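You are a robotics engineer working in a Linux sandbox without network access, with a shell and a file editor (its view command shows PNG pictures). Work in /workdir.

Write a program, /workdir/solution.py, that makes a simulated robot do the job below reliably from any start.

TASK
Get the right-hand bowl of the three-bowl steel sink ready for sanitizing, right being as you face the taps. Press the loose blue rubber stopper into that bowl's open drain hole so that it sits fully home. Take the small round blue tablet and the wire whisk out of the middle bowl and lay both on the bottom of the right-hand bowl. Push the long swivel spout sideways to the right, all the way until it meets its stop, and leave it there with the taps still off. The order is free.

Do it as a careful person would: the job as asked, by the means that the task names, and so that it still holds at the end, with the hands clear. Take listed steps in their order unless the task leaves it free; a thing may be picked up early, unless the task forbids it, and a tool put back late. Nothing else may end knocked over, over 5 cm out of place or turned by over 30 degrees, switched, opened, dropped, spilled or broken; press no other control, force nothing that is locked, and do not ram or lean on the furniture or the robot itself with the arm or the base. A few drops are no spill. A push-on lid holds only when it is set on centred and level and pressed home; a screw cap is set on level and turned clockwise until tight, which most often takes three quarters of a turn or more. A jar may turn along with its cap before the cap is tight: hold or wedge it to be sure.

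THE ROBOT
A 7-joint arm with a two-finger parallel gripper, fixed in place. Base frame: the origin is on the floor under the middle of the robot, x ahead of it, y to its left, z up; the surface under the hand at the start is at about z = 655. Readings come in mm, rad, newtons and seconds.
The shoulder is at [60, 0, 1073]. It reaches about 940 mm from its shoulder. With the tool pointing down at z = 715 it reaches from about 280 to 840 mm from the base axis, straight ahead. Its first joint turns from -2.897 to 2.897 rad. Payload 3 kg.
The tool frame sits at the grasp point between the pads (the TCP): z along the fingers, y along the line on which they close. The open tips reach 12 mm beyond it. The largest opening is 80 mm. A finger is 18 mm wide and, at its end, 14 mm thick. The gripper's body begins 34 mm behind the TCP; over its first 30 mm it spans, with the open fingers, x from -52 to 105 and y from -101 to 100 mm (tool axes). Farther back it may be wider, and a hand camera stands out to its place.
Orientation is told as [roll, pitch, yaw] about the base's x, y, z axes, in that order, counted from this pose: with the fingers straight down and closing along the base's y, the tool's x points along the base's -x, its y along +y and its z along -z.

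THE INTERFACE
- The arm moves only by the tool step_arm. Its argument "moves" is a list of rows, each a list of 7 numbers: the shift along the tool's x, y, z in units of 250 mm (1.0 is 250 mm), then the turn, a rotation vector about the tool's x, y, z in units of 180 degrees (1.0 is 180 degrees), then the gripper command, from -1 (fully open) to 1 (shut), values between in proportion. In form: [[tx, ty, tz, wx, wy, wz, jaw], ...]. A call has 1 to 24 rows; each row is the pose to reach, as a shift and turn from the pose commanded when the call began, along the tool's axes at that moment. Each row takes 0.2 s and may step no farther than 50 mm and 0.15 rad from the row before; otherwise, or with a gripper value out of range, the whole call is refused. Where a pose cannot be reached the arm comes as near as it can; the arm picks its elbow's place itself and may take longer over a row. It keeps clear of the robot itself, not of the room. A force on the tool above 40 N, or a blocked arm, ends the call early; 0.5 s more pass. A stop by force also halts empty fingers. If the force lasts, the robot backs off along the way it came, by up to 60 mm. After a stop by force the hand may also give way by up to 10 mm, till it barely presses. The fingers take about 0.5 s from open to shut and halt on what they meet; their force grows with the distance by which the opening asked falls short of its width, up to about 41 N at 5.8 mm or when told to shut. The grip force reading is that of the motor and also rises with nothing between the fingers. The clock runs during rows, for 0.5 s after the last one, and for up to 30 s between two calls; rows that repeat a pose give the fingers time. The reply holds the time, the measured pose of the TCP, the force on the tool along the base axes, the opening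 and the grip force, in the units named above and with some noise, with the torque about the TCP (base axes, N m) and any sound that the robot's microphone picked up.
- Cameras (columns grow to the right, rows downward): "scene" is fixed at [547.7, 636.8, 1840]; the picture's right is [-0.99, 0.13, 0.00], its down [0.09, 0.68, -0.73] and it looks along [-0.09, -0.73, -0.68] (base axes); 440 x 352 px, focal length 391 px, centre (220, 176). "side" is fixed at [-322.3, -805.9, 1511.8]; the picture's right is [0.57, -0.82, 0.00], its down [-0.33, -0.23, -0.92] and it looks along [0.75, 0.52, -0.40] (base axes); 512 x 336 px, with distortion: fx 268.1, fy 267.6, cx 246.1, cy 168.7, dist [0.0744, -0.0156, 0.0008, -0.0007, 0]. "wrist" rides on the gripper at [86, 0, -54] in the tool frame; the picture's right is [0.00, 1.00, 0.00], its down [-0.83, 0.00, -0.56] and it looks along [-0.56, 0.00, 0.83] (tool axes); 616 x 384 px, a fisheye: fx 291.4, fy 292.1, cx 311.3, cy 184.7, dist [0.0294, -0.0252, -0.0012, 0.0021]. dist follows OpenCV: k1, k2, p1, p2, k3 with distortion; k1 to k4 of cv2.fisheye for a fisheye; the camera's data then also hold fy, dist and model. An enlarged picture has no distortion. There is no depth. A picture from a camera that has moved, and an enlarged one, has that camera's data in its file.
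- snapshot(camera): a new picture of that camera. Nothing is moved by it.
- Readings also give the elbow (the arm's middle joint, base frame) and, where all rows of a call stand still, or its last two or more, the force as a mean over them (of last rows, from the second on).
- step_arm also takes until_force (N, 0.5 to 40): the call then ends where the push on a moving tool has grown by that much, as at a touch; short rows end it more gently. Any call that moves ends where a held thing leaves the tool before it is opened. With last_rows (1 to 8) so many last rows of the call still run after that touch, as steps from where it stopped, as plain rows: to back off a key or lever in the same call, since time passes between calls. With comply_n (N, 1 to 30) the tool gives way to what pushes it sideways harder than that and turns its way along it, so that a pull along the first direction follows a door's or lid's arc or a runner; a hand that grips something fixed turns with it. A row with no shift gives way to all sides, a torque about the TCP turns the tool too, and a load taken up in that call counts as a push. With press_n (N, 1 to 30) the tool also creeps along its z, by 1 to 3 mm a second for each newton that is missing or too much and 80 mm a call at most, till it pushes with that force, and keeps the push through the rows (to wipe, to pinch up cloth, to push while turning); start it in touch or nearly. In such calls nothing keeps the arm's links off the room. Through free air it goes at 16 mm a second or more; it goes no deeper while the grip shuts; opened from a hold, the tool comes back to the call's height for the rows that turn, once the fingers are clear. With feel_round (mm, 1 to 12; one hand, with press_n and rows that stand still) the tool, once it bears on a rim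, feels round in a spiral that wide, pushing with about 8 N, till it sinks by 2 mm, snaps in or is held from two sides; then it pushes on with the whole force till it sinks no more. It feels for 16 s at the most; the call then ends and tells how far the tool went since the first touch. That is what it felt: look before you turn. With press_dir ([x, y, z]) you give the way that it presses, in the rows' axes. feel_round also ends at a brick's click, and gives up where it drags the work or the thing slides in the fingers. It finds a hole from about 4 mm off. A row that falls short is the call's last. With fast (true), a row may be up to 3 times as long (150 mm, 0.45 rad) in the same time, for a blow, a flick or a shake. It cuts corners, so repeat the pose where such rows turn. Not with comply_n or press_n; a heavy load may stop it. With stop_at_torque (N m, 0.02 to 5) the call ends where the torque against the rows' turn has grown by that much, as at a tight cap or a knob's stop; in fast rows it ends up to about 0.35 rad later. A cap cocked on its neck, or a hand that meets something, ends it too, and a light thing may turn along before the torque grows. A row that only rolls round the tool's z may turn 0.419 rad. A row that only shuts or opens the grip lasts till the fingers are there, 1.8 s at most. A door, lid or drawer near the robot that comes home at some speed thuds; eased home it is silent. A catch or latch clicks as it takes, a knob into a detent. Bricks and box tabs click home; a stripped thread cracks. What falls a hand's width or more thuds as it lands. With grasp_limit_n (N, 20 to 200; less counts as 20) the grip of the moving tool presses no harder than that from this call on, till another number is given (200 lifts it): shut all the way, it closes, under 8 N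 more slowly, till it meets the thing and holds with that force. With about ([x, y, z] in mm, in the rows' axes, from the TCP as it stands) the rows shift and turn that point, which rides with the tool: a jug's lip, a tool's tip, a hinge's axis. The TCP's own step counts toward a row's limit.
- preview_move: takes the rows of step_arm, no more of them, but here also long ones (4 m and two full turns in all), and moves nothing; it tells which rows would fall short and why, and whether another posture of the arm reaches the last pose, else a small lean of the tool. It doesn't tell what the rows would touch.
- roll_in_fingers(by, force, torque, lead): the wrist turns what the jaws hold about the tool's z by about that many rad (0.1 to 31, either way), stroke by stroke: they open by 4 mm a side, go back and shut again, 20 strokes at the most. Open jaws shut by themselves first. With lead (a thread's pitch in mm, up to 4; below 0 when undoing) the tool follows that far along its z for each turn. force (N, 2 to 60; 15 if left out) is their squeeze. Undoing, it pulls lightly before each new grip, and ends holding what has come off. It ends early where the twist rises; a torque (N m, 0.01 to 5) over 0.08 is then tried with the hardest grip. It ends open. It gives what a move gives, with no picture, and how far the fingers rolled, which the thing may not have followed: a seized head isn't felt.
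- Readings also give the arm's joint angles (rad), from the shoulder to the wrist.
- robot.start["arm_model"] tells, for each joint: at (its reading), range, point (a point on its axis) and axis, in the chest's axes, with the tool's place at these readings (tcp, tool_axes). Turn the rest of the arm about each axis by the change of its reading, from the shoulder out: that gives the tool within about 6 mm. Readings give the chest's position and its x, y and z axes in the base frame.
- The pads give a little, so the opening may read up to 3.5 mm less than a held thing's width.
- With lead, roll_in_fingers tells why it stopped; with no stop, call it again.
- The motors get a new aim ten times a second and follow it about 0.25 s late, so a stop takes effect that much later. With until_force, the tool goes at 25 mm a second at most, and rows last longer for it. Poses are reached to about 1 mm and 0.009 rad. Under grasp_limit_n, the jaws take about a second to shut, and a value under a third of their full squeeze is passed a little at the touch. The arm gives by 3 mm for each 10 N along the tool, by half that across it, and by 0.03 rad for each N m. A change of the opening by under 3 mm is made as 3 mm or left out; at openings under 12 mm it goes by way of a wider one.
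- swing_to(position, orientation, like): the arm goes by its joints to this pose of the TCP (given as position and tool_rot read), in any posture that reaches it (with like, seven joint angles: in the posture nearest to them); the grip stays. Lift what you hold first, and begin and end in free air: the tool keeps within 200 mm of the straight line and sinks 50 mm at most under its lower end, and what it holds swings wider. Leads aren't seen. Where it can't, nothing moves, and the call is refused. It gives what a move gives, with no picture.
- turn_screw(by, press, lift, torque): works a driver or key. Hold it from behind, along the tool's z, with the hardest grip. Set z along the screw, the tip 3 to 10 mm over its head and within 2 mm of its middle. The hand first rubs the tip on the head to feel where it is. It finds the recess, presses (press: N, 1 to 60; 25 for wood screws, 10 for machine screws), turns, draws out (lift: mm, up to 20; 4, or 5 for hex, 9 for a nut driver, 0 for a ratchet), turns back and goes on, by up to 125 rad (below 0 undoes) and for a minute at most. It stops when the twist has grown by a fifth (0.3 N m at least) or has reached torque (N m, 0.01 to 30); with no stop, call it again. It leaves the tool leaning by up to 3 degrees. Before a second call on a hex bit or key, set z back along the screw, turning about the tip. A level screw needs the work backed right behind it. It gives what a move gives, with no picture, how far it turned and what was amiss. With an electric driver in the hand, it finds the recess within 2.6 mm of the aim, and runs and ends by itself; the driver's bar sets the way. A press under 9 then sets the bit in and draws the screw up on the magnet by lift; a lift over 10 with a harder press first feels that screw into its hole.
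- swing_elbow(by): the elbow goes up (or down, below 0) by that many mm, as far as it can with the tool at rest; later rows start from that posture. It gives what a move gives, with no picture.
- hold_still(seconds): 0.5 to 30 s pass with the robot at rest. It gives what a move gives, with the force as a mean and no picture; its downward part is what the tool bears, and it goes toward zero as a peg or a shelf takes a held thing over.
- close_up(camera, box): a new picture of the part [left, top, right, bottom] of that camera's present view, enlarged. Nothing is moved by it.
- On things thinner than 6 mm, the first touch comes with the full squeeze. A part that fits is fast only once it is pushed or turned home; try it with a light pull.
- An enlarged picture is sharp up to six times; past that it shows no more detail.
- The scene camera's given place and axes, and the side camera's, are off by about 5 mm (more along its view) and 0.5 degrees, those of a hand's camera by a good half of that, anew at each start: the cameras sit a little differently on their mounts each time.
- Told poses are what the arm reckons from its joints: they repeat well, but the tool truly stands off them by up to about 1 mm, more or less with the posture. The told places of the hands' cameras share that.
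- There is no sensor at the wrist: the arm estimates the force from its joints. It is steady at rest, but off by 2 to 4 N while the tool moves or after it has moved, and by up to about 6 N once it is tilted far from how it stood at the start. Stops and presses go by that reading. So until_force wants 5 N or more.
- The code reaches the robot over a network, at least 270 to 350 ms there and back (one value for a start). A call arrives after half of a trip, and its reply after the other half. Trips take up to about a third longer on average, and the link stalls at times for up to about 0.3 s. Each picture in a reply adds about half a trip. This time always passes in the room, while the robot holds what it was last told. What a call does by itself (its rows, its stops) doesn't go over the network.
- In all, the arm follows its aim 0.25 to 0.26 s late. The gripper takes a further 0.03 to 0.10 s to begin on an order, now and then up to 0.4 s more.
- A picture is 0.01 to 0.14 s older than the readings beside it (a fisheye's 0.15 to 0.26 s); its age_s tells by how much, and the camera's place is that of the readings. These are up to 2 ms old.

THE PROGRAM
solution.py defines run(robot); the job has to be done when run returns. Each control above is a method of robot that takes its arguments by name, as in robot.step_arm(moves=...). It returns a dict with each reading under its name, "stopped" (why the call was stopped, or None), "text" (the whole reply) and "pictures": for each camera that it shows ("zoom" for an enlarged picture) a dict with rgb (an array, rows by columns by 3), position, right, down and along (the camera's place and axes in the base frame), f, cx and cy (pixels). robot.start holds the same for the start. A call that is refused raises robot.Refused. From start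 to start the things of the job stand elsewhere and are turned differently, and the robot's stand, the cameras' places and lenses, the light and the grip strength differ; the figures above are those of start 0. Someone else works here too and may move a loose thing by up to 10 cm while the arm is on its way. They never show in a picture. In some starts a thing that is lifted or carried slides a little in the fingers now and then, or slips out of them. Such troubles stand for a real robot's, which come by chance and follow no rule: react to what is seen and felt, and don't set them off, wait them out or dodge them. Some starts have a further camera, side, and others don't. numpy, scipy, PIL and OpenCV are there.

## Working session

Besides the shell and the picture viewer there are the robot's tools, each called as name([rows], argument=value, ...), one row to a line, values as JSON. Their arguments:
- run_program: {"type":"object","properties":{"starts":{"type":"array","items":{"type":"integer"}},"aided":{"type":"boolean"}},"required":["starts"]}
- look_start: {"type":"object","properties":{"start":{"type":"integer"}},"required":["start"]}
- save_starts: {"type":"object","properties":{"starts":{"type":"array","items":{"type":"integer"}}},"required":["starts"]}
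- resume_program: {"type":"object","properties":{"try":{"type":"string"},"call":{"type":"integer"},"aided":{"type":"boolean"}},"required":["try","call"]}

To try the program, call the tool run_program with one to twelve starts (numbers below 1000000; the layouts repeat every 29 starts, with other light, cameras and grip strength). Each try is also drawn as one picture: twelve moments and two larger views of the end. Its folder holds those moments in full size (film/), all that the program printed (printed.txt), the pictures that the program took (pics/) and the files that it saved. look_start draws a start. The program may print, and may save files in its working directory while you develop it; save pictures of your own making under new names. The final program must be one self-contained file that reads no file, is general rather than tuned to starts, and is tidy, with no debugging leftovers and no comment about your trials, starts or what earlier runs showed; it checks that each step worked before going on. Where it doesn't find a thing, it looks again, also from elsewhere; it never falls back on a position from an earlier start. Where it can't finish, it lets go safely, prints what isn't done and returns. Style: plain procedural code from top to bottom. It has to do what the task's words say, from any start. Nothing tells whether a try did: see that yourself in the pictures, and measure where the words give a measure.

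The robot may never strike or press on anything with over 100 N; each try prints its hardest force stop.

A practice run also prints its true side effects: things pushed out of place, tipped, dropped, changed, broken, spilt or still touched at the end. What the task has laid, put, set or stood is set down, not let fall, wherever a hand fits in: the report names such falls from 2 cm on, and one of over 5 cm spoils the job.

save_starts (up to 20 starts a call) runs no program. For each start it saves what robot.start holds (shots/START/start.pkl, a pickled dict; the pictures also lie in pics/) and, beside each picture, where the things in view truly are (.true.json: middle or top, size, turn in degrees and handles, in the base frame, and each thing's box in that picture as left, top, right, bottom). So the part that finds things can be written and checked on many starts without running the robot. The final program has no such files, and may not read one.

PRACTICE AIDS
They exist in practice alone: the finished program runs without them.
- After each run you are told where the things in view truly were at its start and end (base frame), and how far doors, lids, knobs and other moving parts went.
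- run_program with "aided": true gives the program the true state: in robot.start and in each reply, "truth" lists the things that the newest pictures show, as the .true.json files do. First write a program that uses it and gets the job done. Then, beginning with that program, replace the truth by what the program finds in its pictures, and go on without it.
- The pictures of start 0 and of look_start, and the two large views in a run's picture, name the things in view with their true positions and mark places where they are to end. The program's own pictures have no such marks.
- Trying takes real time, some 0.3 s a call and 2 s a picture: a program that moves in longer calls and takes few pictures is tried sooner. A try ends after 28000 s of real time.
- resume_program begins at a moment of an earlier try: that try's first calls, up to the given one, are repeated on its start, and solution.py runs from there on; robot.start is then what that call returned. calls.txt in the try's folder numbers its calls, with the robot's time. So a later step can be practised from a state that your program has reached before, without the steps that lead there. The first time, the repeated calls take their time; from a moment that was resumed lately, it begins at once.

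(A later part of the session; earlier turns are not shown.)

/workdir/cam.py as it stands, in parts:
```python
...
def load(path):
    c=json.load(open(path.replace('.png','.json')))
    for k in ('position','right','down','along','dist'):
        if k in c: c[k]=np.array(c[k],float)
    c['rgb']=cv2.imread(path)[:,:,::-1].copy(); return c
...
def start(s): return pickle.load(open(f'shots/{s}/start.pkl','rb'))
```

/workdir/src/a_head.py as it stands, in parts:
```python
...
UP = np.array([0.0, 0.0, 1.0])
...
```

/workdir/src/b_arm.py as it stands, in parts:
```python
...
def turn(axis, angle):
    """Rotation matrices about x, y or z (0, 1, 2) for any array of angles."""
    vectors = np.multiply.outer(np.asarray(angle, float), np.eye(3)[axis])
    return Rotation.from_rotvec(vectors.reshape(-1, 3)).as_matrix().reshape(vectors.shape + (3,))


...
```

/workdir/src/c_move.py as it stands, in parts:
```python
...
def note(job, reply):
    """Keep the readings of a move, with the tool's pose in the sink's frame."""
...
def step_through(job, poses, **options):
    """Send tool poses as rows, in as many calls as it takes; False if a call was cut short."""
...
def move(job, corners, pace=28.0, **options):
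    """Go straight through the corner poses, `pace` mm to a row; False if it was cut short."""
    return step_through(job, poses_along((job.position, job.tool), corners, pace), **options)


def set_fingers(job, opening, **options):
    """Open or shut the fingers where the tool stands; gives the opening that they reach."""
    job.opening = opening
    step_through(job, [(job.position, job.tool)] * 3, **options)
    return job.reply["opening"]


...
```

```bash
cd /workdir && cat src/d_see.py src/f_work.py src/z_aided.py
```

```text
# ---------------------------------------------------------------- cameras

def in_sink_frame(job, picture, mount=None):
    """A picture with its camera's place and axes in the sink's frame; `mount` corrects the hand camera."""
    axes = np.stack([picture["right"], picture["down"], picture["along"]], 1)
    place = np.array(picture["position"], float)
    if mount is not None:
        place = place + axes @ mount[:3]
        axes = axes @ Rotation.from_rotvec(mount[3:] / 1000).as_matrix()
    return dict(picture, place=(place - job.origin) @ job.axes, axes=job.axes.T @ axes, source=picture)


def project(view, points):
    """Pixels of points; those that the lens does not see fall far outside the picture."""
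    x, y, z = np.moveaxis((points - view["place"]) @ view["axes"], -1, 0)
    k = view.get("dist", np.zeros(5))
    if view.get("model") == "fisheye":
        radius = np.hypot(x, y) + 1e-9
        angle = np.arctan2(radius, z)
        scale = angle * np.polyval([k[3], k[2], k[1], k[0], 1], angle ** 2) / radius
        a, b, seen = x * scale, y * scale, angle < 1.0
    else:
        a, b = x / np.maximum(z, 1), y / np.maximum(z, 1)
        square = a * a + b * b
        scale, seen = np.polyval([k[4], k[1], k[0], 1], square), (z > 1) & (square < 2.2)
        a, b = (a * scale + 2 * k[2] * a * b + k[3] * (square + 2 * a * a),
                b * scale + k[2] * (square + 2 * b * b) + 2 * k[3] * a * b)
    pixels = np.stack([view["f"] * a + view["cx"], view.get("fy", view["f"]) * b + view["cy"]], -1)
    return np.where(seen[..., None], pixels, -1e4)


def sample(view, image, points):
    """An image's values at a grid of points, and which of these lie inside the picture."""
    pixels = project(view, points).astype(np.float32)
    inside = ((pixels >= 1) & (pixels <= np.array(image.shape[1::-1]) - 2)).all(-1)
    return cv2.remap(image, pixels, None, cv2.INTER_LINEAR), inside


def enlarge(job, centre, half, height=BOTTOM):
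    """An enlarged picture from the hand camera of a level patch around `centre`."""
    lens = job.robot.start["pictures"]["wrist"]
    axes = job.tool @ turn(1, -CAMERA_TILT) @ turn(2, np.pi / 2)
    view = dict(lens, place=job.position + job.tool @ CAMERA_AT, axes=axes)
    steps = np.linspace(-1, 1, 9)
    patch = np.array([[*(centre + half * np.array([a, b])), height] for a in steps for b in steps])
    pixels = project(view, patch)
    pixels = np.clip(pixels[pixels[:, 0] > -1e3], [110, 0], np.array(lens["rgb"].shape[1::-1]) - [110, 25])
    if len(pixels) == 0 or np.ptp(pixels, axis=0).min() < 10:
        raise Setback("the place is out of the camera's view")
    box = [int(x) for x in (*pixels.min(0), *pixels.max(0))]
    view = in_sink_frame(job, job.robot.close_up(camera="wrist", box=box)["pictures"]["zoom"], job.mount)
    hand = np.concatenate([finger_balls(job.reply["opening"]), BALLS[BALL_LINK == 7, 1:][5:10]])
    view["hand"] = np.c_[job.position + hand[:, :3] @ job.tool.T, hand[:, 3] + 4]
    return view


def camera_poses(job, target, low, high, yaw=None):
    """Postures from which the hand camera looks down at `target` from a place between low and high."""
    def family(n):
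        aim = target - n[:, :3]
        lean = np.cross(-UP, aim / np.linalg.norm(aim, axis=1, keepdims=True))
        axes = Rotation.from_rotvec(lean).as_matrix() @ turn(2, n[:, 3]) @ turn(1, CAMERA_TILT - 0.13) @ DOWN
        cost = np.linalg.norm(n[:, :3] - (np.array(low) + high) / 2, axis=1) / 10 + 3 * np.abs(np.sin(2 * n[:, 3]))
        if yaw is not None:
            cost = cost + 20 * (1 - np.cos(n[:, 3] - yaw))
        return n[:, :3] - axes @ CAMERA_AT, axes, finger_balls(WIDE), cost
    return best_poses(job, family, [*low, -4], [*high, 4], enough=40)


def go_look(job, target, low, high, yaw=None):
    """Take the hand camera to look at `target`; gives the yaw that it looks with."""
    go_up(job)
    poses = camera_poses(job, target, low, high, yaw)
    best = np.argmax(np.minimum(poses.room, 40) - poses.cost - 2 * np.abs(poses.q - job.q).max(1))
    if poses.room[best] < 10:
        raise Setback("no place to look from")
    travel(job, poses.q[best])
    set_fingers(job, WIDE)
    return poses.numbers[best, 3]


def survey(job, bowl, yaw=None):
    """A picture of the whole bottom of a bowl from above."""
    job.yaw = go_look(job, np.array([*bowl, BOTTOM]), [-130, bowl[1] - 70, 1110], [50, bowl[1] + 70, 1210], yaw)
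    return enlarge(job, bowl, HALF)


# ---------------------------------------------------------------- the things as obstacles

def heading(angle):
    return np.stack([np.cos(angle), np.sin(angle)], -1)


def plug_balls(centre, foot):
    rim = np.c_[centre + 32 * heading(np.arange(8) * np.pi / 4), np.full((8, 2), [foot + 6, 10])]
    return np.concatenate([rim, [[*centre, foot + 26, 8], [*centre, foot + 38, 18]]])


def whisk_balls(whisk):
    along, height, radius = (np.interp(np.linspace(WHISK[0, 0], WHISK[-1, 0], 14), WHISK[:, 0], c) for c in WHISK.T)
    return np.c_[whisk.centre + along[:, None] * heading(whisk.angle), BOTTOM + height, radius]


def obstacles(job, but):
    """Balls for all that lies in the bowls, save the thing named."""
    balls = [plug_balls(MIDDLE, GRATE)]
    if job.plug is not None and but != "plug":
        balls.append(plug_balls(job.plug.centre, GRATE if job.seated else BOTTOM))
    if job.tablet is not None and but != "tablet":
        balls.append([[*job.tablet.centre, BOTTOM + 2, 13]])
    if job.whisk is not None and but != "whisk":
        balls.append(whisk_balls(job.whisk))
    return np.concatenate(balls)


def in_tool_frame(job, balls):
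    return np.c_[(balls[:, :3] - job.position) @ job.tool, balls[:, 3]]


def bowl_of(thing):
    return RIGHT if thing.centre[1] < MIDDLE[1] / 2 else MIDDLE


# ---------------------------------------------------------------- taking and setting down

def hand_axes(yaw, pitch, roll=0.0):
    return turn(2, yaw) @ turn(0, roll) @ turn(1, pitch) @ DOWN


def tip_drop(axes, opening):
    """How far the lowest corner of the fingers lies below the TCP."""
    return np.abs(axes[..., 2, :]) @ np.array([PAD_HALF_WIDTH, opening / 2 + FINGER_THICKNESS, TIP])


def plug_grips(job):
    def family(n):
        axes = hand_axes(n[:, 0], n[:, 1])
        position = np.array([*job.plug.centre, BOTTOM + PLUG_HEIGHT - 7]) - PAD_MIDDLE * axes[:, :, 2]
        return position, axes, finger_balls(56), 25 * np.abs(n[:, 1])
    return best_poses(job, family, [-4, -0.7], [4, 0.7], obstacles(job, "plug"))


def tablet_grips(job):
    def family(n):
        axes = hand_axes(n[:, 0], n[:, 1])
        position = np.array([*job.tablet.centre, 0]) - (TIP - 2) * axes[:, :, 2] + 5 * np.sin(n[:, 1:2]) * axes[:, :, 0]
        position[:, 2] = BOTTOM + 1.2 + tip_drop(axes, 0)
        return position, axes, finger_balls(48), 25 * np.abs(n[:, 1])
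    return best_poses(job, family, [-4, -0.6], [4, 0.6], obstacles(job, "tablet"))


def whisk_grips(job):
    def family(n):
        axes = hand_axes(job.whisk.angle + np.pi * (n[:, 0] > 0), n[:, 1], n[:, 2])
        middle = np.c_[job.whisk.centre + n[:, 3:4] * heading(job.whisk.angle), BOTTOM + np.interp(n[:, 3], *WHISK.T[:2])]
        position = middle - PAD_MIDDLE * axes[:, :, 2]
        position[:, 2] = np.maximum(position[:, 2], BOTTOM + 1.5 + tip_drop(axes, 44))
        return position, axes, finger_balls(44), 25 * np.abs(n[:, 1]) + 50 * np.abs(n[:, 2]) + np.abs(n[:, 3] + 55) / 3
    return best_poses(job, family, [-1, -0.5, -0.2, -100], [1, 0.5, 0.2, -47], obstacles(job, "whisk"))


def come_over(job, name, way, opening):
    """Go down to just above a thing and look at it again; gives the goal, set right by what is seen."""
    go_down(job, way, opening)
    planned = getattr(job, name)
    seen = look_closely(job, name)
    setattr(job, name, seen)
    if seen is None:
        raise Setback(f"the {name} is no longer there")
    spin = turn(2, (seen.angle - planned.angle + np.pi) % (2 * np.pi) - np.pi)
    position = np.array([*seen.centre, 0]) + spin @ (way.corners[0][0] - [*planned.centre, 0])
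    goal = position, spin @ way.corners[0][1]
    corners = [(position + 35 * UP, goal[1]), goal]
    room = rehearse(job, job.q, poses_along((job.position, job.tool), corners, 20), way.riders, way.things)[1]
    if np.linalg.norm(position - way.corners[0][0]) > 25 or room < min(8, way.room - 5):
        raise Setback(f"the {name} has moved")
    if not move(job, corners[:1], pace=12, until_force=10):
        raise Setback(f"met something above the {name}")
    return goal


def lower(job, goal, slack=3.0):
    """Ease down to the goal; a touch is taken for arrival when it comes within `slack` of it."""
    touched = not move(job, [goal], pace=3, until_force=7)
    if job.position[2] > goal[0][2] + slack:
        raise Setback("met something on the way down")
    if touched:
        move(job, [(job.position + 1.5 * UP, job.tool)])


def grip(job, name, width, force):
    """Shut the fingers on a thing and check by their opening that they have it."""
    opening = set_fingers(job, 0.0, grasp_limit_n=force)
    if abs(opening - width + 1.5) > 5:
        raise Setback(f"the fingers missed the {name} (opening {opening:.0f} mm)")
    job.held = opening


def check_hold(job, name):
    if job.reply["opening"] < job.held - 5:
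        raise Setback(f"the {name} slipped out")


def let_go(job, opening):
    set_fingers(job, opening)
    job.load, job.held = np.zeros((0, 4)), None


def plan_rest(job, name):
    """A way to a free place on the right-hand bowl's bottom for what the hand has just gripped there."""
    height, held, riders = job.position[2], job.tool, np.concatenate([finger_balls(44), job.load])

    def family(n):
        return np.c_[n[:, :2], np.full(len(n), height)], turn(2, n[:, 2]) @ held, riders, np.hypot(*n[:, :2].T) / 30

    things = obstacles(job, name)
    return plan_way(job, best_poses(job, family, [-170, -150, -4], [170, 150, 4], things), things)


def carry_over(job, name):
    """Lift what the hand has gripped over the divider and set it down in the right-hand bowl."""
    way = plan_rest(job, name)
    if way.room < 8:
        raise Setback(f"no free place for the {name}")
    setattr(job, name, None)
    go_up(job)
    check_hold(job, name)
    go_down(job, way)
    check_hold(job, name)
    position, axes = way.corners[0]
    move(job, [(position + 25 * UP, axes)], pace=10, until_force=7)
    check_hold(job, name)
    move(job, [(position - 0.3 * UP, axes)], pace=2.5, until_force=7)
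    check_hold(job, name)
    let_go(job, 44)


def move_tablet(job):
    things = obstacles(job, "tablet")
    lower(job, come_over(job, "tablet", plan_way(job, tablet_grips(job), things), 48))
    grip(job, "tablet", 2 * TABLET_RADIUS, 200)
    job.load = in_tool_frame(job, np.array([[*job.tablet.centre, BOTTOM + 5, TABLET_RADIUS]]))
    carry_over(job, "tablet")


def rake_whisk(job):
    """Draw the whisk away from a wall with the shut fingers set behind its neck."""
    whisk, bowl = job.whisk, bowl_of(job.whisk)
    along = heading(whisk.angle)
    across = np.array([-along[1], along[0]])
    across *= np.sign(across @ (bowl - whisk.centre))
    things = obstacles(job, "whisk")

    def family(n):
        axes = hand_axes(n[:, 0], n[:, 1])
        spread = np.abs(axes[:, :2, :2].transpose(0, 2, 1) @ across) @ [PAD_HALF_WIDTH, FINGER_THICKNESS]
        behind = np.interp(n[:, 2], WHISK[:, 0], WHISK[:, 2]) + spread + 4
        tip = whisk.centre + n[:, 2:3] * along - behind[:, None] * across
        position = np.c_[tip - TIP * axes[:, :2, 2], BOTTOM + 5 + tip_drop(axes, 0)]
        return position, axes, finger_balls(0), 10 * np.abs(n[:, 1]) + np.abs(n[:, 2] + 45) / 6

    way = plan_way(job, best_poses(job, family, [-4, -0.65, -90], [4, 0.65, 30], things, enough=20), things)
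    goal = come_over(job, "whisk", way, 0.0)
    lower(job, goal)
    gap = across @ (bowl - job.whisk.centre - way.numbers[2] * along)
    draw = np.array([*across, 0]) * np.clip(gap - 80, 30, 110)
    job.whisk = None
    move(job, [(goal[0] + draw, goal[1])], pace=5, until_force=8)
    move(job, [(job.position - 4 * np.array([*across, 0]), job.tool)])


def move_whisk(job):
    way = plan_way(job, whisk_grips(job), obstacles(job, "whisk"))
    if way.room < 10:
        return rake_whisk(job)
    lower(job, come_over(job, "whisk", way, 44))
    grip(job, "whisk", 2 * HANDLE_RADIUS, 200)
    job.load = in_tool_frame(job, whisk_balls(job.whisk))
    carry_over(job, "whisk")


def place_plug(job):
    """Take the stopper by its knob, carry it low over the bottom and lower it into the drain."""
    things = obstacles(job, "plug")
    lower(job, come_over(job, "plug", plan_way(job, plug_grips(job), things), 56))
    grip(job, "plug", 2 * KNOB_RADIUS, 200)
    job.load = in_tool_frame(job, plug_balls(job.plug.centre, BOTTOM))
    knob = np.array([*job.plug.centre, 0])
    job.plug = None
    spins = turn(2, np.linspace(-2, 2, 21))
    raised = job.position + 12 * UP, job.tool
    over = spins @ (raised[0] - knob) + [*RIGHT, 0], spins @ job.tool
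    start = np.tile(raised[0], (21, 1)), np.tile(job.tool, (21, 1, 1))
    poses = between(start, over, 12) + between(over, (over[0] - 28 * UP, over[1]), 2)
    room = rehearse(job, np.tile(job.q, (21, 1)), poses, riders_now(job), things)[1]
    best = np.argmax(np.minimum(room, 25) - 3 * np.abs(np.linspace(-2, 2, 21)))
    if room[best] < 3:
        raise Setback("no clear way to the drain")
    position, axes = over[0][best], over[1][best]
    if not move(job, [raised, (position, axes)], pace=12):
        raise Setback(f"stopped on the way to the drain ({job.reply['stopped']})")
    check_hold(job, "plug")
    move(job, [(position - 27 * UP, axes)], pace=2, until_force=8)
    let_go(job, 56)


def press_plug(job):
    """Press on the knob with the shut fingers; the depth that they reach tells whether it is home."""
    def family(n):
        axes = hand_axes(n[:, 0], n[:, 1])
        tip = np.array([*RIGHT, GRATE + PLUG_HEIGHT]) - TIP * axes[:, :, 2]
        return tip + PAD_HALF_WIDTH * np.tanh(20 * n[:, 1:2]) * axes[:, :, 0], axes, finger_balls(0), 60 * np.abs(n[:, 1])

    things = obstacles(job, "plug")
    way = plan_way(job, best_poses(job, family, [-4, -0.6], [4, 0.6], things, enough=20), things)
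    go_down(job, way, 0.0)
    position, axes = way.corners[0]
    move(job, [(position + 22 * UP, axes)], pace=12)
    move(job, [(position - 3 * UP, axes)], pace=2, until_force=7)
    move(job, [(position - 14 * UP, axes)], pace=1, until_force=25)
    proud = job.position[2] - position[2]
    job.seated = proud < 1.5


# ---------------------------------------------------------------- the spout

def push_spout(job):
    """Push the spout's level stretch with the side of the shut fingers, round to its right-hand stop."""
    def pose(n, angle):
        spin = turn(2, -n[:, 3] * (angle - first) - first)
        axes = spin @ hand_axes(n[:, 0], n[:, 1])
        tip = np.c_[PIVOT + n[:, 2:3] * [-np.cos(angle), np.sin(angle)], np.full(len(n), SPOUT[3, 1] - 14)]
        return tip - TIP * axes[:, :, 2], axes

    first, last = job.spout[0] + 0.15, SPOUT_TRAVEL[1]
    tube = np.c_[spout_points(job.spout[0]), np.full(40, 10.0)]

    def family(n):
        return *pose(n, first), finger_balls(0), 25 * np.abs(n[:, 1]) + np.abs(n[:, 2] - 265) / 5

    known, job.spout = job.spout, [np.pi]
    try:
        goals = best_poses(job, family, [-4, -0.9, 230, 0], [4, 0.9, 305, 1], np.c_[tube[:, :3], tube[:, 3] - 8], keep=60)
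    finally:
        job.spout = known
    q, room = goals.q, goals.room
    for angle in np.linspace(first, last, 22)[1:]:
        pushed = np.c_[spout_points(min(angle - 0.08, known[0])), np.full(40, 6.0)]
        q, gap = rehearse(job, q, [pose(goals.numbers, angle)], finger_balls(0), spout=pushed)
        room = np.minimum(room, gap)
    goals.room = room
    goals.cost = goals.cost + awkwardness(job, q)
    best = np.argmax(np.minimum(room, 20) - goals.cost)
    print('spout plan', goals.numbers[best].round(2), room[best])
    n = goals.numbers[best:best + 1]

    def at(angle):
        position, axes = pose(n, angle)
        return position[0], axes[0]

    above = at(first)[0] + 60 * UP, at(first)[1]
    top = rehearse(job, goals.q[best], between(at(first), above, 3), finger_balls(0))[0]
    go_up(job)
    set_fingers(job, 0.0)
    travel(job, top)
    if not move(job, [above, at(first)], pace=5, until_force=8):
        raise Setback("met something beside the spout")
    job.spout = list(np.linspace(last, known[0], 12))

    def angle_now():
        tip = job.position + TIP * job.tool[:, 2]
        return np.arctan2(tip[1] - PIVOT[1], PIVOT[0] - tip[0])

    for a in np.arange(first, last + 0.2, -0.15):
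        step_through(job, [at(x) for x in np.linspace(a, a - 0.15, 9)[1:]])
        print('push', np.degrees(angle_now()).round(1), job.position.round(), job.reply['ft_force'], job.reply['stopped'])
    for _ in range(3):
        step_through(job, [at(x) for x in np.arange(angle_now(), last, -0.005)[1:]], until_force=10)
        print('end', np.degrees(angle_now()).round(1), job.position.round(), job.reply['ft_force'], job.reply['stopped'])
    back = at(angle_now() + 0.06)
    move(job, [back, (back[0] + 60 * UP, back[1])], pace=10)
    job.spout = [last]


import pickle, time, traceback
PICS=[]
def tr(job,name,reply=None):
    for t in job.truth:
        if t['name']==name and not (name=='sink stopper' and ((np.array(t['centre'])-job.origin)@job.axes)[1]>300):
            c=(np.array(t['centre'])-job.origin)@job.axes
            return SimpleNamespace(centre=c[:2],z=c[2],tilt=t['tilt'],angle=np.radians(t['yaw'])-np.arctan2(job.axes[1,0],job.axes[0,0]) if name=='whisk' else 0.0)
NAMES={'plug':'sink stopper','tablet':'sanitizer tablet','whisk':'whisk'}
class Spy:
    def __init__(s,robot,job): s.r=robot; s.start=robot.start; s.job=job; s.Refused=robot.Refused
    def __getattr__(s,k):
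        def f(**kw):
            r=getattr(s.r,k)(**kw)
            if r.get('pictures'): s.job.truth=r.get('truth',[])
            if 'position' in r and (r['stopped'] or 'sound' in r['text'] or 'reach' in r['text']):
                print('   !',k,r['time'],r['stopped'],r['position'],r['ft_force'],[l for l in r['text'].split('\n')[1:] if l.split(':')[0] not in ('position','tool_rot','ft_force','wrist_torque','grasp_force','joint angles','elbow','chest position','chest axes') and 'allow' not in l])
            return r
        return f
_enlarge=enlarge
def enlarge(job,*a,**k):
    v=_enlarge(job,*a,**k); PICS.append(dict(view=v,truth=job.truth,origin=job.origin,axes=job.axes,centre=a[0],half=a[1],opening=job.reply['opening'])); return v
def look_closely(job,name):
    t=getattr(job,name); enlarge(job,t.centre,{'plug':70,'tablet':45,'whisk':160}[name]); return tr(job,NAMES[name])
def look_at(job,bowl):
    survey(job,bowl)
    for n in NAMES:
        t=tr(job,NAMES[n])
        if t is not None: setattr(job,n,t); print('   ',n,t.centre.round(),round(t.z),t.tilt,round(np.degrees(t.angle))%360)
def run(robot):
    start=robot.start; m=start['arm_model']
    job=SimpleNamespace(shoulder=np.array(start['chest position'])+m['point'][0],limits=np.array(m['range']),random=np.random.default_rng(0),spout=[np.radians(47)],
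        opening=WIDE,load=np.zeros((0,4)),held=None,mount=np.zeros(6),plug=None,tablet=None,whisk=None,seated=False,truth=start['truth'])
    job.robot=Spy(robot,job)
    t=[t for t in start['truth'] if t['name']=='sanitize sink'][0]
    job.origin=np.array([*t['top'][:2],0.]); job.axes=turn(2,np.radians(t['yaw']+90)); note(job,start)
    def do(f,*a):
        t0=time.process_time()
        try: f(job,*a); print(f.__name__,'ok t=',job.reply['time'],'cpu',round(time.process_time()-t0,1),job.position.round(1),job.reply['opening'])
        except (Setback,robot.Refused) as e:
            print(f.__name__,'FAILED',e,job.position.round(1)); let_go(job,56)
    try:
        do(look_at,RIGHT); y=job.yaw; do(look_at,MIDDLE)
        go_look(job,np.array([0,231,BOTTOM]),[-130,200,1150],[50,260,1250],y+np.pi); enlarge(job,RIGHT,70,GRATE); enlarge(job,MIDDLE,70)
        do(place_plug); do(look_at,RIGHT); do(press_plug); do(look_at,RIGHT)
        for i in range(4):
            do(look_at,MIDDLE)
            if job.whisk is None or job.whisk.centre[1]<231: break
            do(move_whisk)
            if job.position[1]<231: do(look_at,RIGHT)
        for i in range(2):
            if job.tablet is None or job.tablet.centre[1]<231: break
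            do(move_tablet); do(look_at,RIGHT)
        do(push_spout)
    finally:
        pickle.dump(PICS,open('pics.pkl','wb'))
```

```bash
cd /workdir && ls runs/007_start4 runs/007_start4/pics runs/007_start4/film && python3 -c "
import pickle,numpy as np,cv2
P=pickle.load(open('runs/007_start4/pics.pkl','rb'))
print(len(P))
ims=[]
for i,p in enumerate(P):
    v=p['view']; print(i,v['rgb'].shape,v['place'].round(),p['centre'].round(),p['half'],round(v['f']),p['opening'])
    ims.append(cv2.resize(v['rgb'],(400,400)))
while len(ims)%4: ims.append(np.zeros_like(ims[0]))
M=np.vstack([np.hstack(ims[i:i+4]) for i in range(0,len(ims),4)])
cv2.imwrite('v/m7.png',M[...,::-1])
"
```

```text
runs/007_start4:
calls.txt
film
film.png
pics
pics.pkl
printed.txt
solution.py

runs/007_start4/film:
00_0s.png
01_18s.png
02_37s.png
03_51s.png
04_67s.png
05_86s.png
06_108s.png
07_130s.png
08_159s.png
09_181s.png
10_214s.png
11_246s.png

runs/007_start4/pics:
000_scene.json
000_scene.png
000_side.json
000_side.png
000_wrist.json
000_wrist.png
005_zoom.json
005_zoom.png
010_zoom.json
010_zoom.png
014_zoom.json
014_zoom.png
015_zoom.json
015_zoom.png
020_zoom.json
020_zoom.png
032_zoom.json
032_zoom.png
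048_zoom.json
048_zoom.png
053_zoom.json
053_zoom.png
059_zoom.json
059_zoom.png
080_zoom.json
080_zoom.png
085_zoom.json
085_zoom.png
091_zoom.json
091_zoom.png
111_zoom.json
111_zoom.png
13
0 (616, 616, 3) [ -38.    2. 1162.] [0. 0.] [245. 219.] 585 80.0
1 (616, 616, 3) [ -55.  449. 1166.] [  0. 462.] [245. 219.] 584 80.0
2 (616, 616, 3) [ -29.  228. 1194.] [0. 0.] 70 2022 80.0
3 (616, 616, 3) [ -29.  228. 1194.] [  0. 462.] 70 1871 80.0
4 (616, 616, 3) [ 85.  -6. 782.] [183. -39.] 70 459 56.0
5 (616, 616, 3) [ -38.   -0. 1156.] [0. 0.] [245. 219.] 570 80.0
6 (616, 616, 3) [-4.00e+01 -1.00e+00  1.16e+03] [0. 0.] [245. 219.] 586 79.4
7 (616, 616, 3) [ -41.  456. 1157.] [  0. 462.] [245. 219.] 563 79.4
8 (616, 616, 3) [ 79. 500. 797.] [ 78. 536.] 160 319 43.5
9 (616, 616, 3) [ -40.   -3. 1161.] [0. 0.] [245. 219.] 569 80.0
10 (616, 616, 3) [ -28.  458. 1158.] [  0. 462.] [245. 219.] 521 80.0
11 (616, 616, 3) [-150.  533.  792.] [-100.  463.] 45 752 48.1
12 (616, 616, 3) [ -43.    2. 1159.] [0. 0.] [245. 219.] 569 80.0
```

View /workdir/v/m7.png

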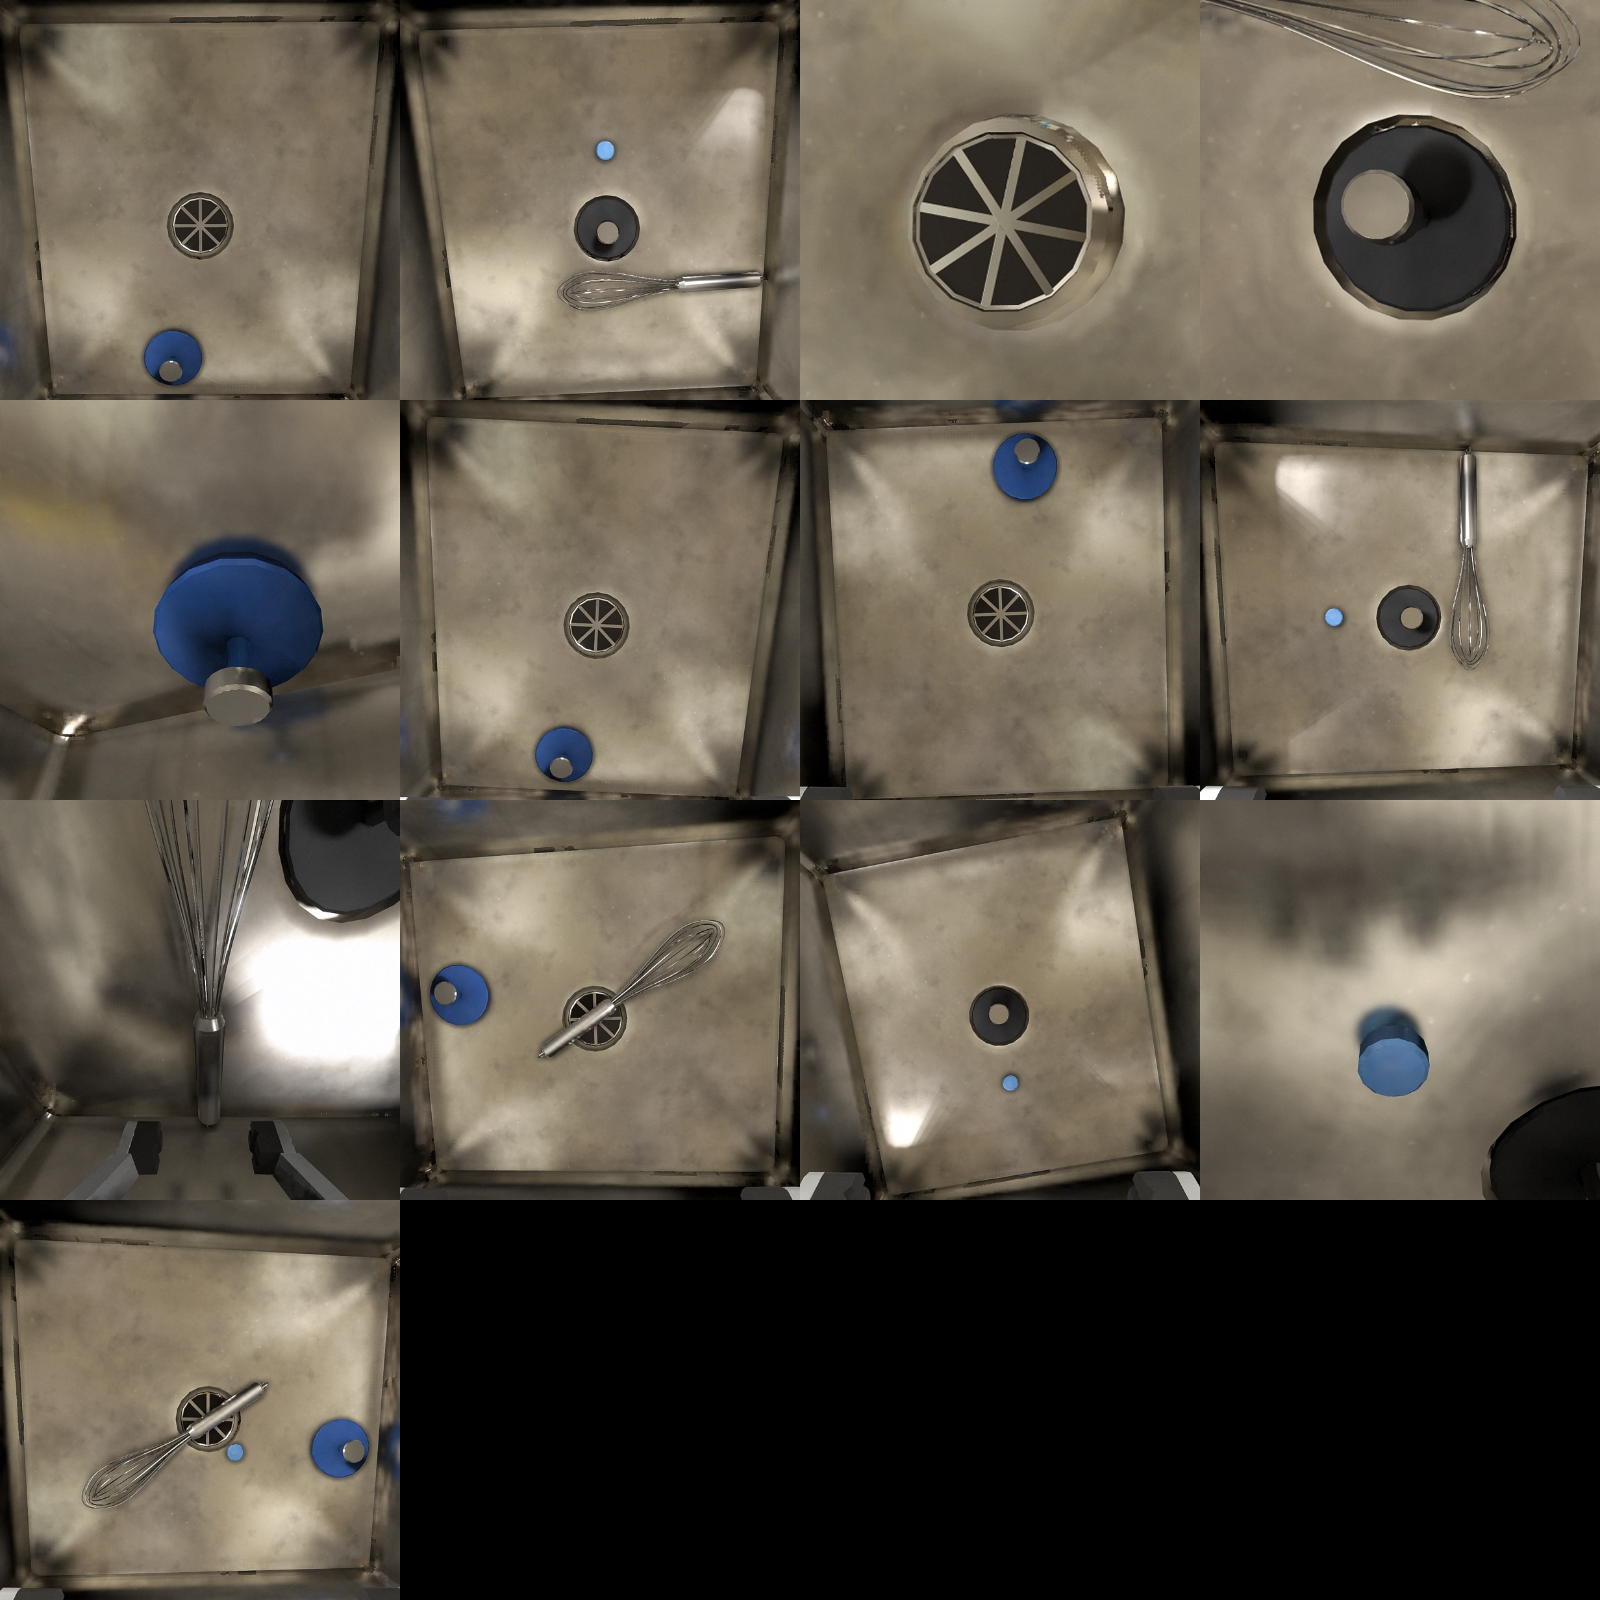

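```bash
cd /workdir && head -40 runs/007_start4/calls.txt | cut -c1-260; python3 - <<'E'
import json
t=json.load(open('/workdir/shots/4/pics/000_wrist.true.json'))
print(json.dumps(t)[:3000])
E
```

```text
1 2.2 s swing_to
2 4.2 s swing_to
3 5.7 s step_arm
4 6.0 s close_up
5 8.4 s swing_to
6 10.4 s swing_to
7 11.8 s step_arm
8 12.2 s close_up
9 16.3 s swing_to
10 17.8 s step_arm
11 18.1 s close_up
12 18.6 s close_up
13 22.4 s swing_to
14 25.0 s swing_to
15 28.0 s step_arm
16 28.3 s close_up
17 30.8 s step_arm
18 34.0 s step_arm
19 35.7 s step_arm
20 37.4 s step_arm
21 39.6 s step_arm
22 42.7 s step_arm
23 45.4 s swing_to
24 47.0 s step_arm
25 47.4 s close_up
26 51.0 s swing_to
27 53.7 s swing_to
28 56.6 s step_arm
29 58.5 s step_arm
30 62.0 s step_arm
31 65.1 s step_arm
32 67.3 s step_arm
33 70.6 s step_arm
34 72.8 s swing_to
35 74.7 s step_arm
36 75.1 s close_up
37 77.9 s swing_to
38 79.6 s swing_to
39 81.9 s step_arm
40 82.2 s close_up
{"time_s": 0.0, "things": [{"name": "sink stopper", "centre": [739.0, -501.0, 681.0], "size": [82.0, 82.0, 52.0], "yaw": 170.0, "tilt": 0, "foot_top_z": [655.0, 707.0], "box": [218, 166, 239, 186]}, {"name": "sanitize sink drain", "top": [556.0, -462.0, 639.0], "size": [90.0, 90.0], "yaw": -90.0}, {"name": "sanitizer tablet", "centre": [456.0, 1.0, 660.0], "size": [23.0, 23.0, 11.0], "yaw": 105.0, "tilt": 0, "foot_top_z": [655.0, 666.0], "box": [369, 96, 378, 103]}, {"name": "sanitize sink", "top": [556.0, -462.0, 655.0], "size": [398.0, 450.0], "yaw": -90.0}, {"name": "whisk", "centre": [634.0, 74.0, 682.0], "size": [289.0, 56.0, 53.0], "yaw": -90.0, "tilt": 0, "foot_top_z": [655.0, 708.0], "handles": [[632.0, 154.0, 669.0]], "box": [349, 143, 429, 160]}, {"name": "sink spout", "centre": [672.0, 111.0, 1142.0], "handles": [[612.0, 176.0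, 1182.0]], "moves": "turns", "axis": [0.0, 0.0, 1.0], "pivot": [788.0, -13.0, 1007.0], "now": -45.0, "shut_open": [-52.0, 52.0], "box": [376, 215, 515, 280]}]}
```

View /workdir/runs/007_start4/film.png

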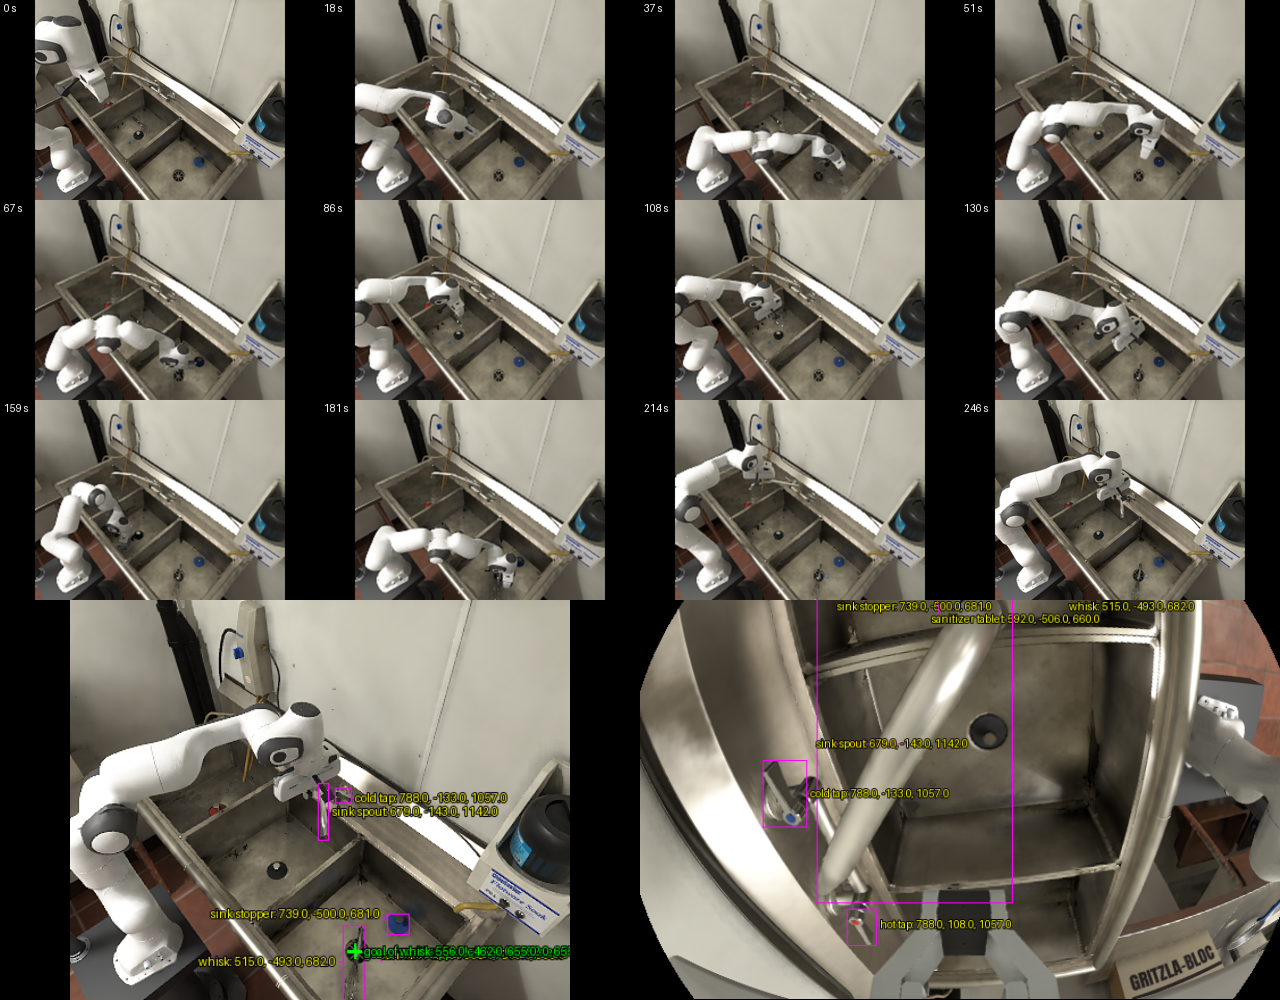

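```bash
cd /workdir && python3 - <<'E'
import pickle
s=pickle.load(open('shots/4/start.pkl','rb'))
print(s['arm_model']['range'], s['arm_model']['point'][0], s['chest position'])
print({k:(v if k!='rgb' else v.shape) for k,v in s['pictures']['wrist'].items()})
E
cat > src/x_plug.py <<'E'


import pickle
def run(robot):
    job=SimpleNamespace(shoulder=np.array([60,0,1073.]),limits=np.array(LIM),random=np.random.default_rng(0),spout=[np.radians(47)],
        opening=56,load=np.zeros((0,4)),held=None,mount=np.zeros(6),plug=None,tablet=None,whisk=None,seated=False)
    job.robot=robot
    job.origin=np.array([556,-462,0.]); job.axes=turn(2,0.0); note(job,robot.start)
    def P(tag,pic=False):
        r=job.reply
        print(tag,job.position.round(1),'F',r['ft_force'],'open',r['opening'],'gf',r['grasp_force'],r['stopped'],[l for l in r['text'].split('\n') if 'sound' in l])
        if pic:
            s=robot.snapshot(camera='wrist')
            print('   truth',[(t['name'],t['centre'],t.get('tilt')) for t in s.get('truth',[]) if t['name']=='sink stopper'])
    P('start',True); print(job.tool.round(3))
    set_fingers(job,0.0,grasp_limit_n=20); P('shut20')
    note(job,robot.hold_still(seconds=1.0)); P('still',True)
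    set_fingers(job,0.0,grasp_limit_n=200); P('shut200')
    note(job,robot.hold_still(seconds=1.0)); P('still',True)
    p0=job.position.copy(); ax=job.tool.copy()
    move(job,[(p0+12*UP,ax)],pace=6); P('lift',True)
    over=p0+12*UP-[183,-39,0]
    move(job,[(over,ax)],pace=12); P('over',True)
    for d in [10,14,16,18,20,22,24,26,28,30,32,34,36,38,40]:
        step_through(job,[(over-d*UP,ax)]*4); P('down %d'%(d-12),d in(20,26,30,34,40))
        if job.reply['stopped']: break
    set_fingers(job,56); P('open',True)
    move(job,[(job.position+70*UP,ax)],pace=12); P('up',True)
E
python3 - <<'E'
import pickle
s=pickle.load(open('/workdir/shots/4/start.pkl','rb'))
open('/workdir/src/x_lim.py','w').write('\nLIM=%r\n'%(s['arm_model']['range'],))
E
cat src/a_head.py src/b_arm.py src/c_move.py src/d_see.py src/f_work.py src/x_lim.py src/x_plug.py > solution.py
```

```text
[[-2.86234, 2.86234], [-1.72788, 1.72788], [-2.86234, 2.86234], [0.10472, 3.03687], [-2.86234, 2.86234], [-0.57596, 3.12414], [-3.64774, 2.07694]] [60.0, 0.0, 0.0] [0.1, 0.1, 1073.1]
{'position': array([ 188.1, -196.8, 1548.7]), 'right': array([ 8.e-04,  1.e+00, -7.e-04]), 'down': array([ 8.276e-01, -2.000e-04,  5.613e-01]), 'along': array([ 0.5613, -0.001 , -0.8276]), 'f': 291.4, 'cx': 311.3, 'cy': 184.7, 'fy': 292.1, 'dist': array([ 0.0294, -0.0252, -0.0012,  0.0021]), 'model': 'fisheye', 'age_s': 0.203, 'rgb': (384, 616, 3)}
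```

resume_program(try="007_start4", call=18, aided=true)

```text
start 4: the program ran to its end; ended at 80 s after 32 calls; force stops 1, the hardest at 42 N; side effects: none; picture: runs/008_start4/film.png
truly, at the start (base frame, mm): sink stopper middle [739.0, -501.0, 681.0], turned 170.0 degrees; sanitize sink drain top [556.0, -462.0, 639.0], turned -90.0 degrees; sanitizer tablet middle [456.0, 1.0, 660.0], turned 105.0 degrees; sanitize sink top [556.0, -462.0, 655.0], turned -90.0 degrees; whisk middle [634.0, 74.0, 682.0], turned -90.0 degrees; sink spout middle [672.0, 111.0, 1142.0], turned to -45.0 degrees (shut -52.0, open 52.0)
truly, at the end (base frame, mm): sink stopper middle [557.0, -463.0, 665.0], turned 171.0 degrees; sanitize sink drain top [556.0, -462.0, 639.0], turned -90.0 degrees; sanitize sink top [556.0, -462.0, 655.0], turned -90.0 degrees; whisk middle [634.0, 74.0, 682.0], turned -90.0 degrees; sink spout middle [672.0, 111.0, 1142.0], turned to -45.0 degrees (shut -52.0, open 52.0)
truly, parts that move: sink spout turns from -52 (shut) to 52 (open) degrees: -45 at the start, -45 to -45 on the way, -45 at the end; presoak button slides from 0 (shut) to 4 (open) mm: -0 at the start, -0 to -0 on the way, -0 at the end; cold tap turns from 0 (shut) to 90 (open) degrees: 0 at the start, 0 to 0 on the way, 0 at the end; hot tap turns from 0 (shut) to 90 (open) degrees: 0 at the start, 0 to 0 on the way, 0 at the end
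start [181.1 -37.9 703.2] F [1.0, -0.6, 0.5] open 56.0 gf 0.1 None []
   truth [('sink stopper', [739.0, -501.0, 681.0], 0)]
[[-0.847  0.319  0.424]
 [ 0.286  0.948 -0.143]
 [-0.448  0.    -0.894]]
shut20 [181.1 -38.  703.9] F [1.3, -0.7, 0.5] open 22.6 gf 18.0 None []
still [181.1 -38.  703.9] F [1.3, -0.6, 0.4] open 20.9 gf 18.5 None []
   truth [('sink stopper', [739.0, -500.0, 681.0], 0)]
shut200 [181.1 -38.1 703.9] F [1.1, -0.5, 0.5] open 19.4 gf 33.8 None []
still [181.1 -38.1 703.9] F [1.0, -0.5, 0.5] open 19.4 gf 34.4 None []
   truth [('sink stopper', [739.0, -500.0, 681.0], 0)]
lift [180.9 -37.7 715.4] F [0.2, -0.5, -1.4] open 19.4 gf 33.7 None []
   truth [('sink stopper', [739.0, -500.0, 693.0], 0)]
over [ -1.3   0.9 714.7] F [0.3, -1.9, 0.1] open 19.4 gf 33.9 None []
   truth [('sink stopper', [557.0, -462.0, 693.0], 0)]
down -2 [ -2.    1.5 705.9] F [-0.8, -0.8, 0.1] open 19.4 gf 33.9 None []
down 2 [-2.200e+00 -1.000e-01  7.017e+02] F [0.0, 0.4, 0.5] open 19.4 gf 34.2 None []
down 4 [ -1.5   0.8 700.7] F [-0.6, 0.1, 0.2] open 19.4 gf 33.6 None []
down 6 [ -2.    1.1 697.7] F [0.6, 0.5, 0.8] open 19.4 gf 34.1 None []
down 8 [ -2.1   1.2 696. ] F [0.3, 0.0, 1.1] open 19.4 gf 34.3 None []
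   truth [('sink stopper', [556.0, -461.0, 673.0], 0)]
down 10 [ -1.7   0.7 693.7] F [-1.5, -0.5, 0.4] open 19.4 gf 33.4 None []
down 12 [-1.600e+00  6.000e-01  6.919e+02] F [-2.3, -0.6, -0.2] open 19.4 gf 33.9 None []
down 14 [ -2.2   1.3 689.8] F [-0.6, -0.5, -0.4] open 19.4 gf 34.0 None []
   truth [('sink stopper', [556.0, -461.0, 667.0], 0)]
down 16 [ -1.7   0.8 688.2] F [-0.3, -0.6, 0.2] open 19.4 gf 33.9 None []
down 18 [-1.600e+00  6.000e-01  6.879e+02] F [-0.4, 0.6, 4.1] open 19.4 gf 34.3 None []
   truth [('sink stopper', [556.0, -462.0, 665.0], 0)]
down 20 [-1.600e+00  6.000e-01  6.879e+02] F [-1.1, 1.7, 13.5] open 19.4 gf 34.3 None []
down 22 [-1.600e+00  4.000e-01  6.879e+02] F [-3.9, 5.6, 24.9] open 19.6 gf 34.2 None []
   truth [('sink stopper', [556.0, -462.0, 665.0], 0)]
down 24 [ -0.9  -0.7 687.5] F [-3.2, 0.6, 5.1] open 19.4 gf 34.5 stopped in row 3: the force on the tool passed its limit at 42 N (the readings are from after the stop); the commanded pose is now the measured one []
open [ -0.9  -0.7 687.5] F [-0.2, -1.6, 0.1] open 56.4 gf 0.0 None []
   truth [('sink stopper', [557.0, -463.0, 665.0], 0)]
up [-1.400e+00 -4.000e-01  7.565e+02] F [1.1, -0.3, -1.3] open 56.4 gf 0.0 None []
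   truth [('sink stopper', [557.0, -463.0, 665.0], 0)]
```

```bash
cd /workdir && ls runs/008_start4/pics && cat > mont.py <<'E'
import sys,cv2,numpy as np
def mont(ims,out,cols=3,size=None):
    if size: ims=[cv2.resize(i,size,interpolation=cv2.INTER_AREA) for i in ims]
    ims=list(ims)
    while len(ims)%cols: ims.append(np.zeros_like(ims[0]))
    cv2.imwrite(out,np.vstack([np.hstack(ims[i:i+cols]) for i in range(0,len(ims),cols)]))
if __name__=='__main__':
    ims=[cv2.imread(f) for f in sys.argv[3:]]
    mont(ims,sys.argv[1],int(sys.argv[2]),(ims[0].shape[1],ims[0].shape[0]))
E
python3 mont.py v/m8.png 3 $(ls runs/008_start4/pics/*wrist.png | tail -11)
```

```text
025_wrist.json
025_wrist.png
029_wrist.json
029_wrist.png
033_wrist.json
033_wrist.png
035_wrist.json
035_wrist.png
038_wrist.json
038_wrist.png
045_wrist.json
045_wrist.png
050_wrist.json
050_wrist.png
054_wrist.json
054_wrist.png
058_wrist.json
058_wrist.png
061_wrist.json
061_wrist.png
064_wrist.json
064_wrist.png
```

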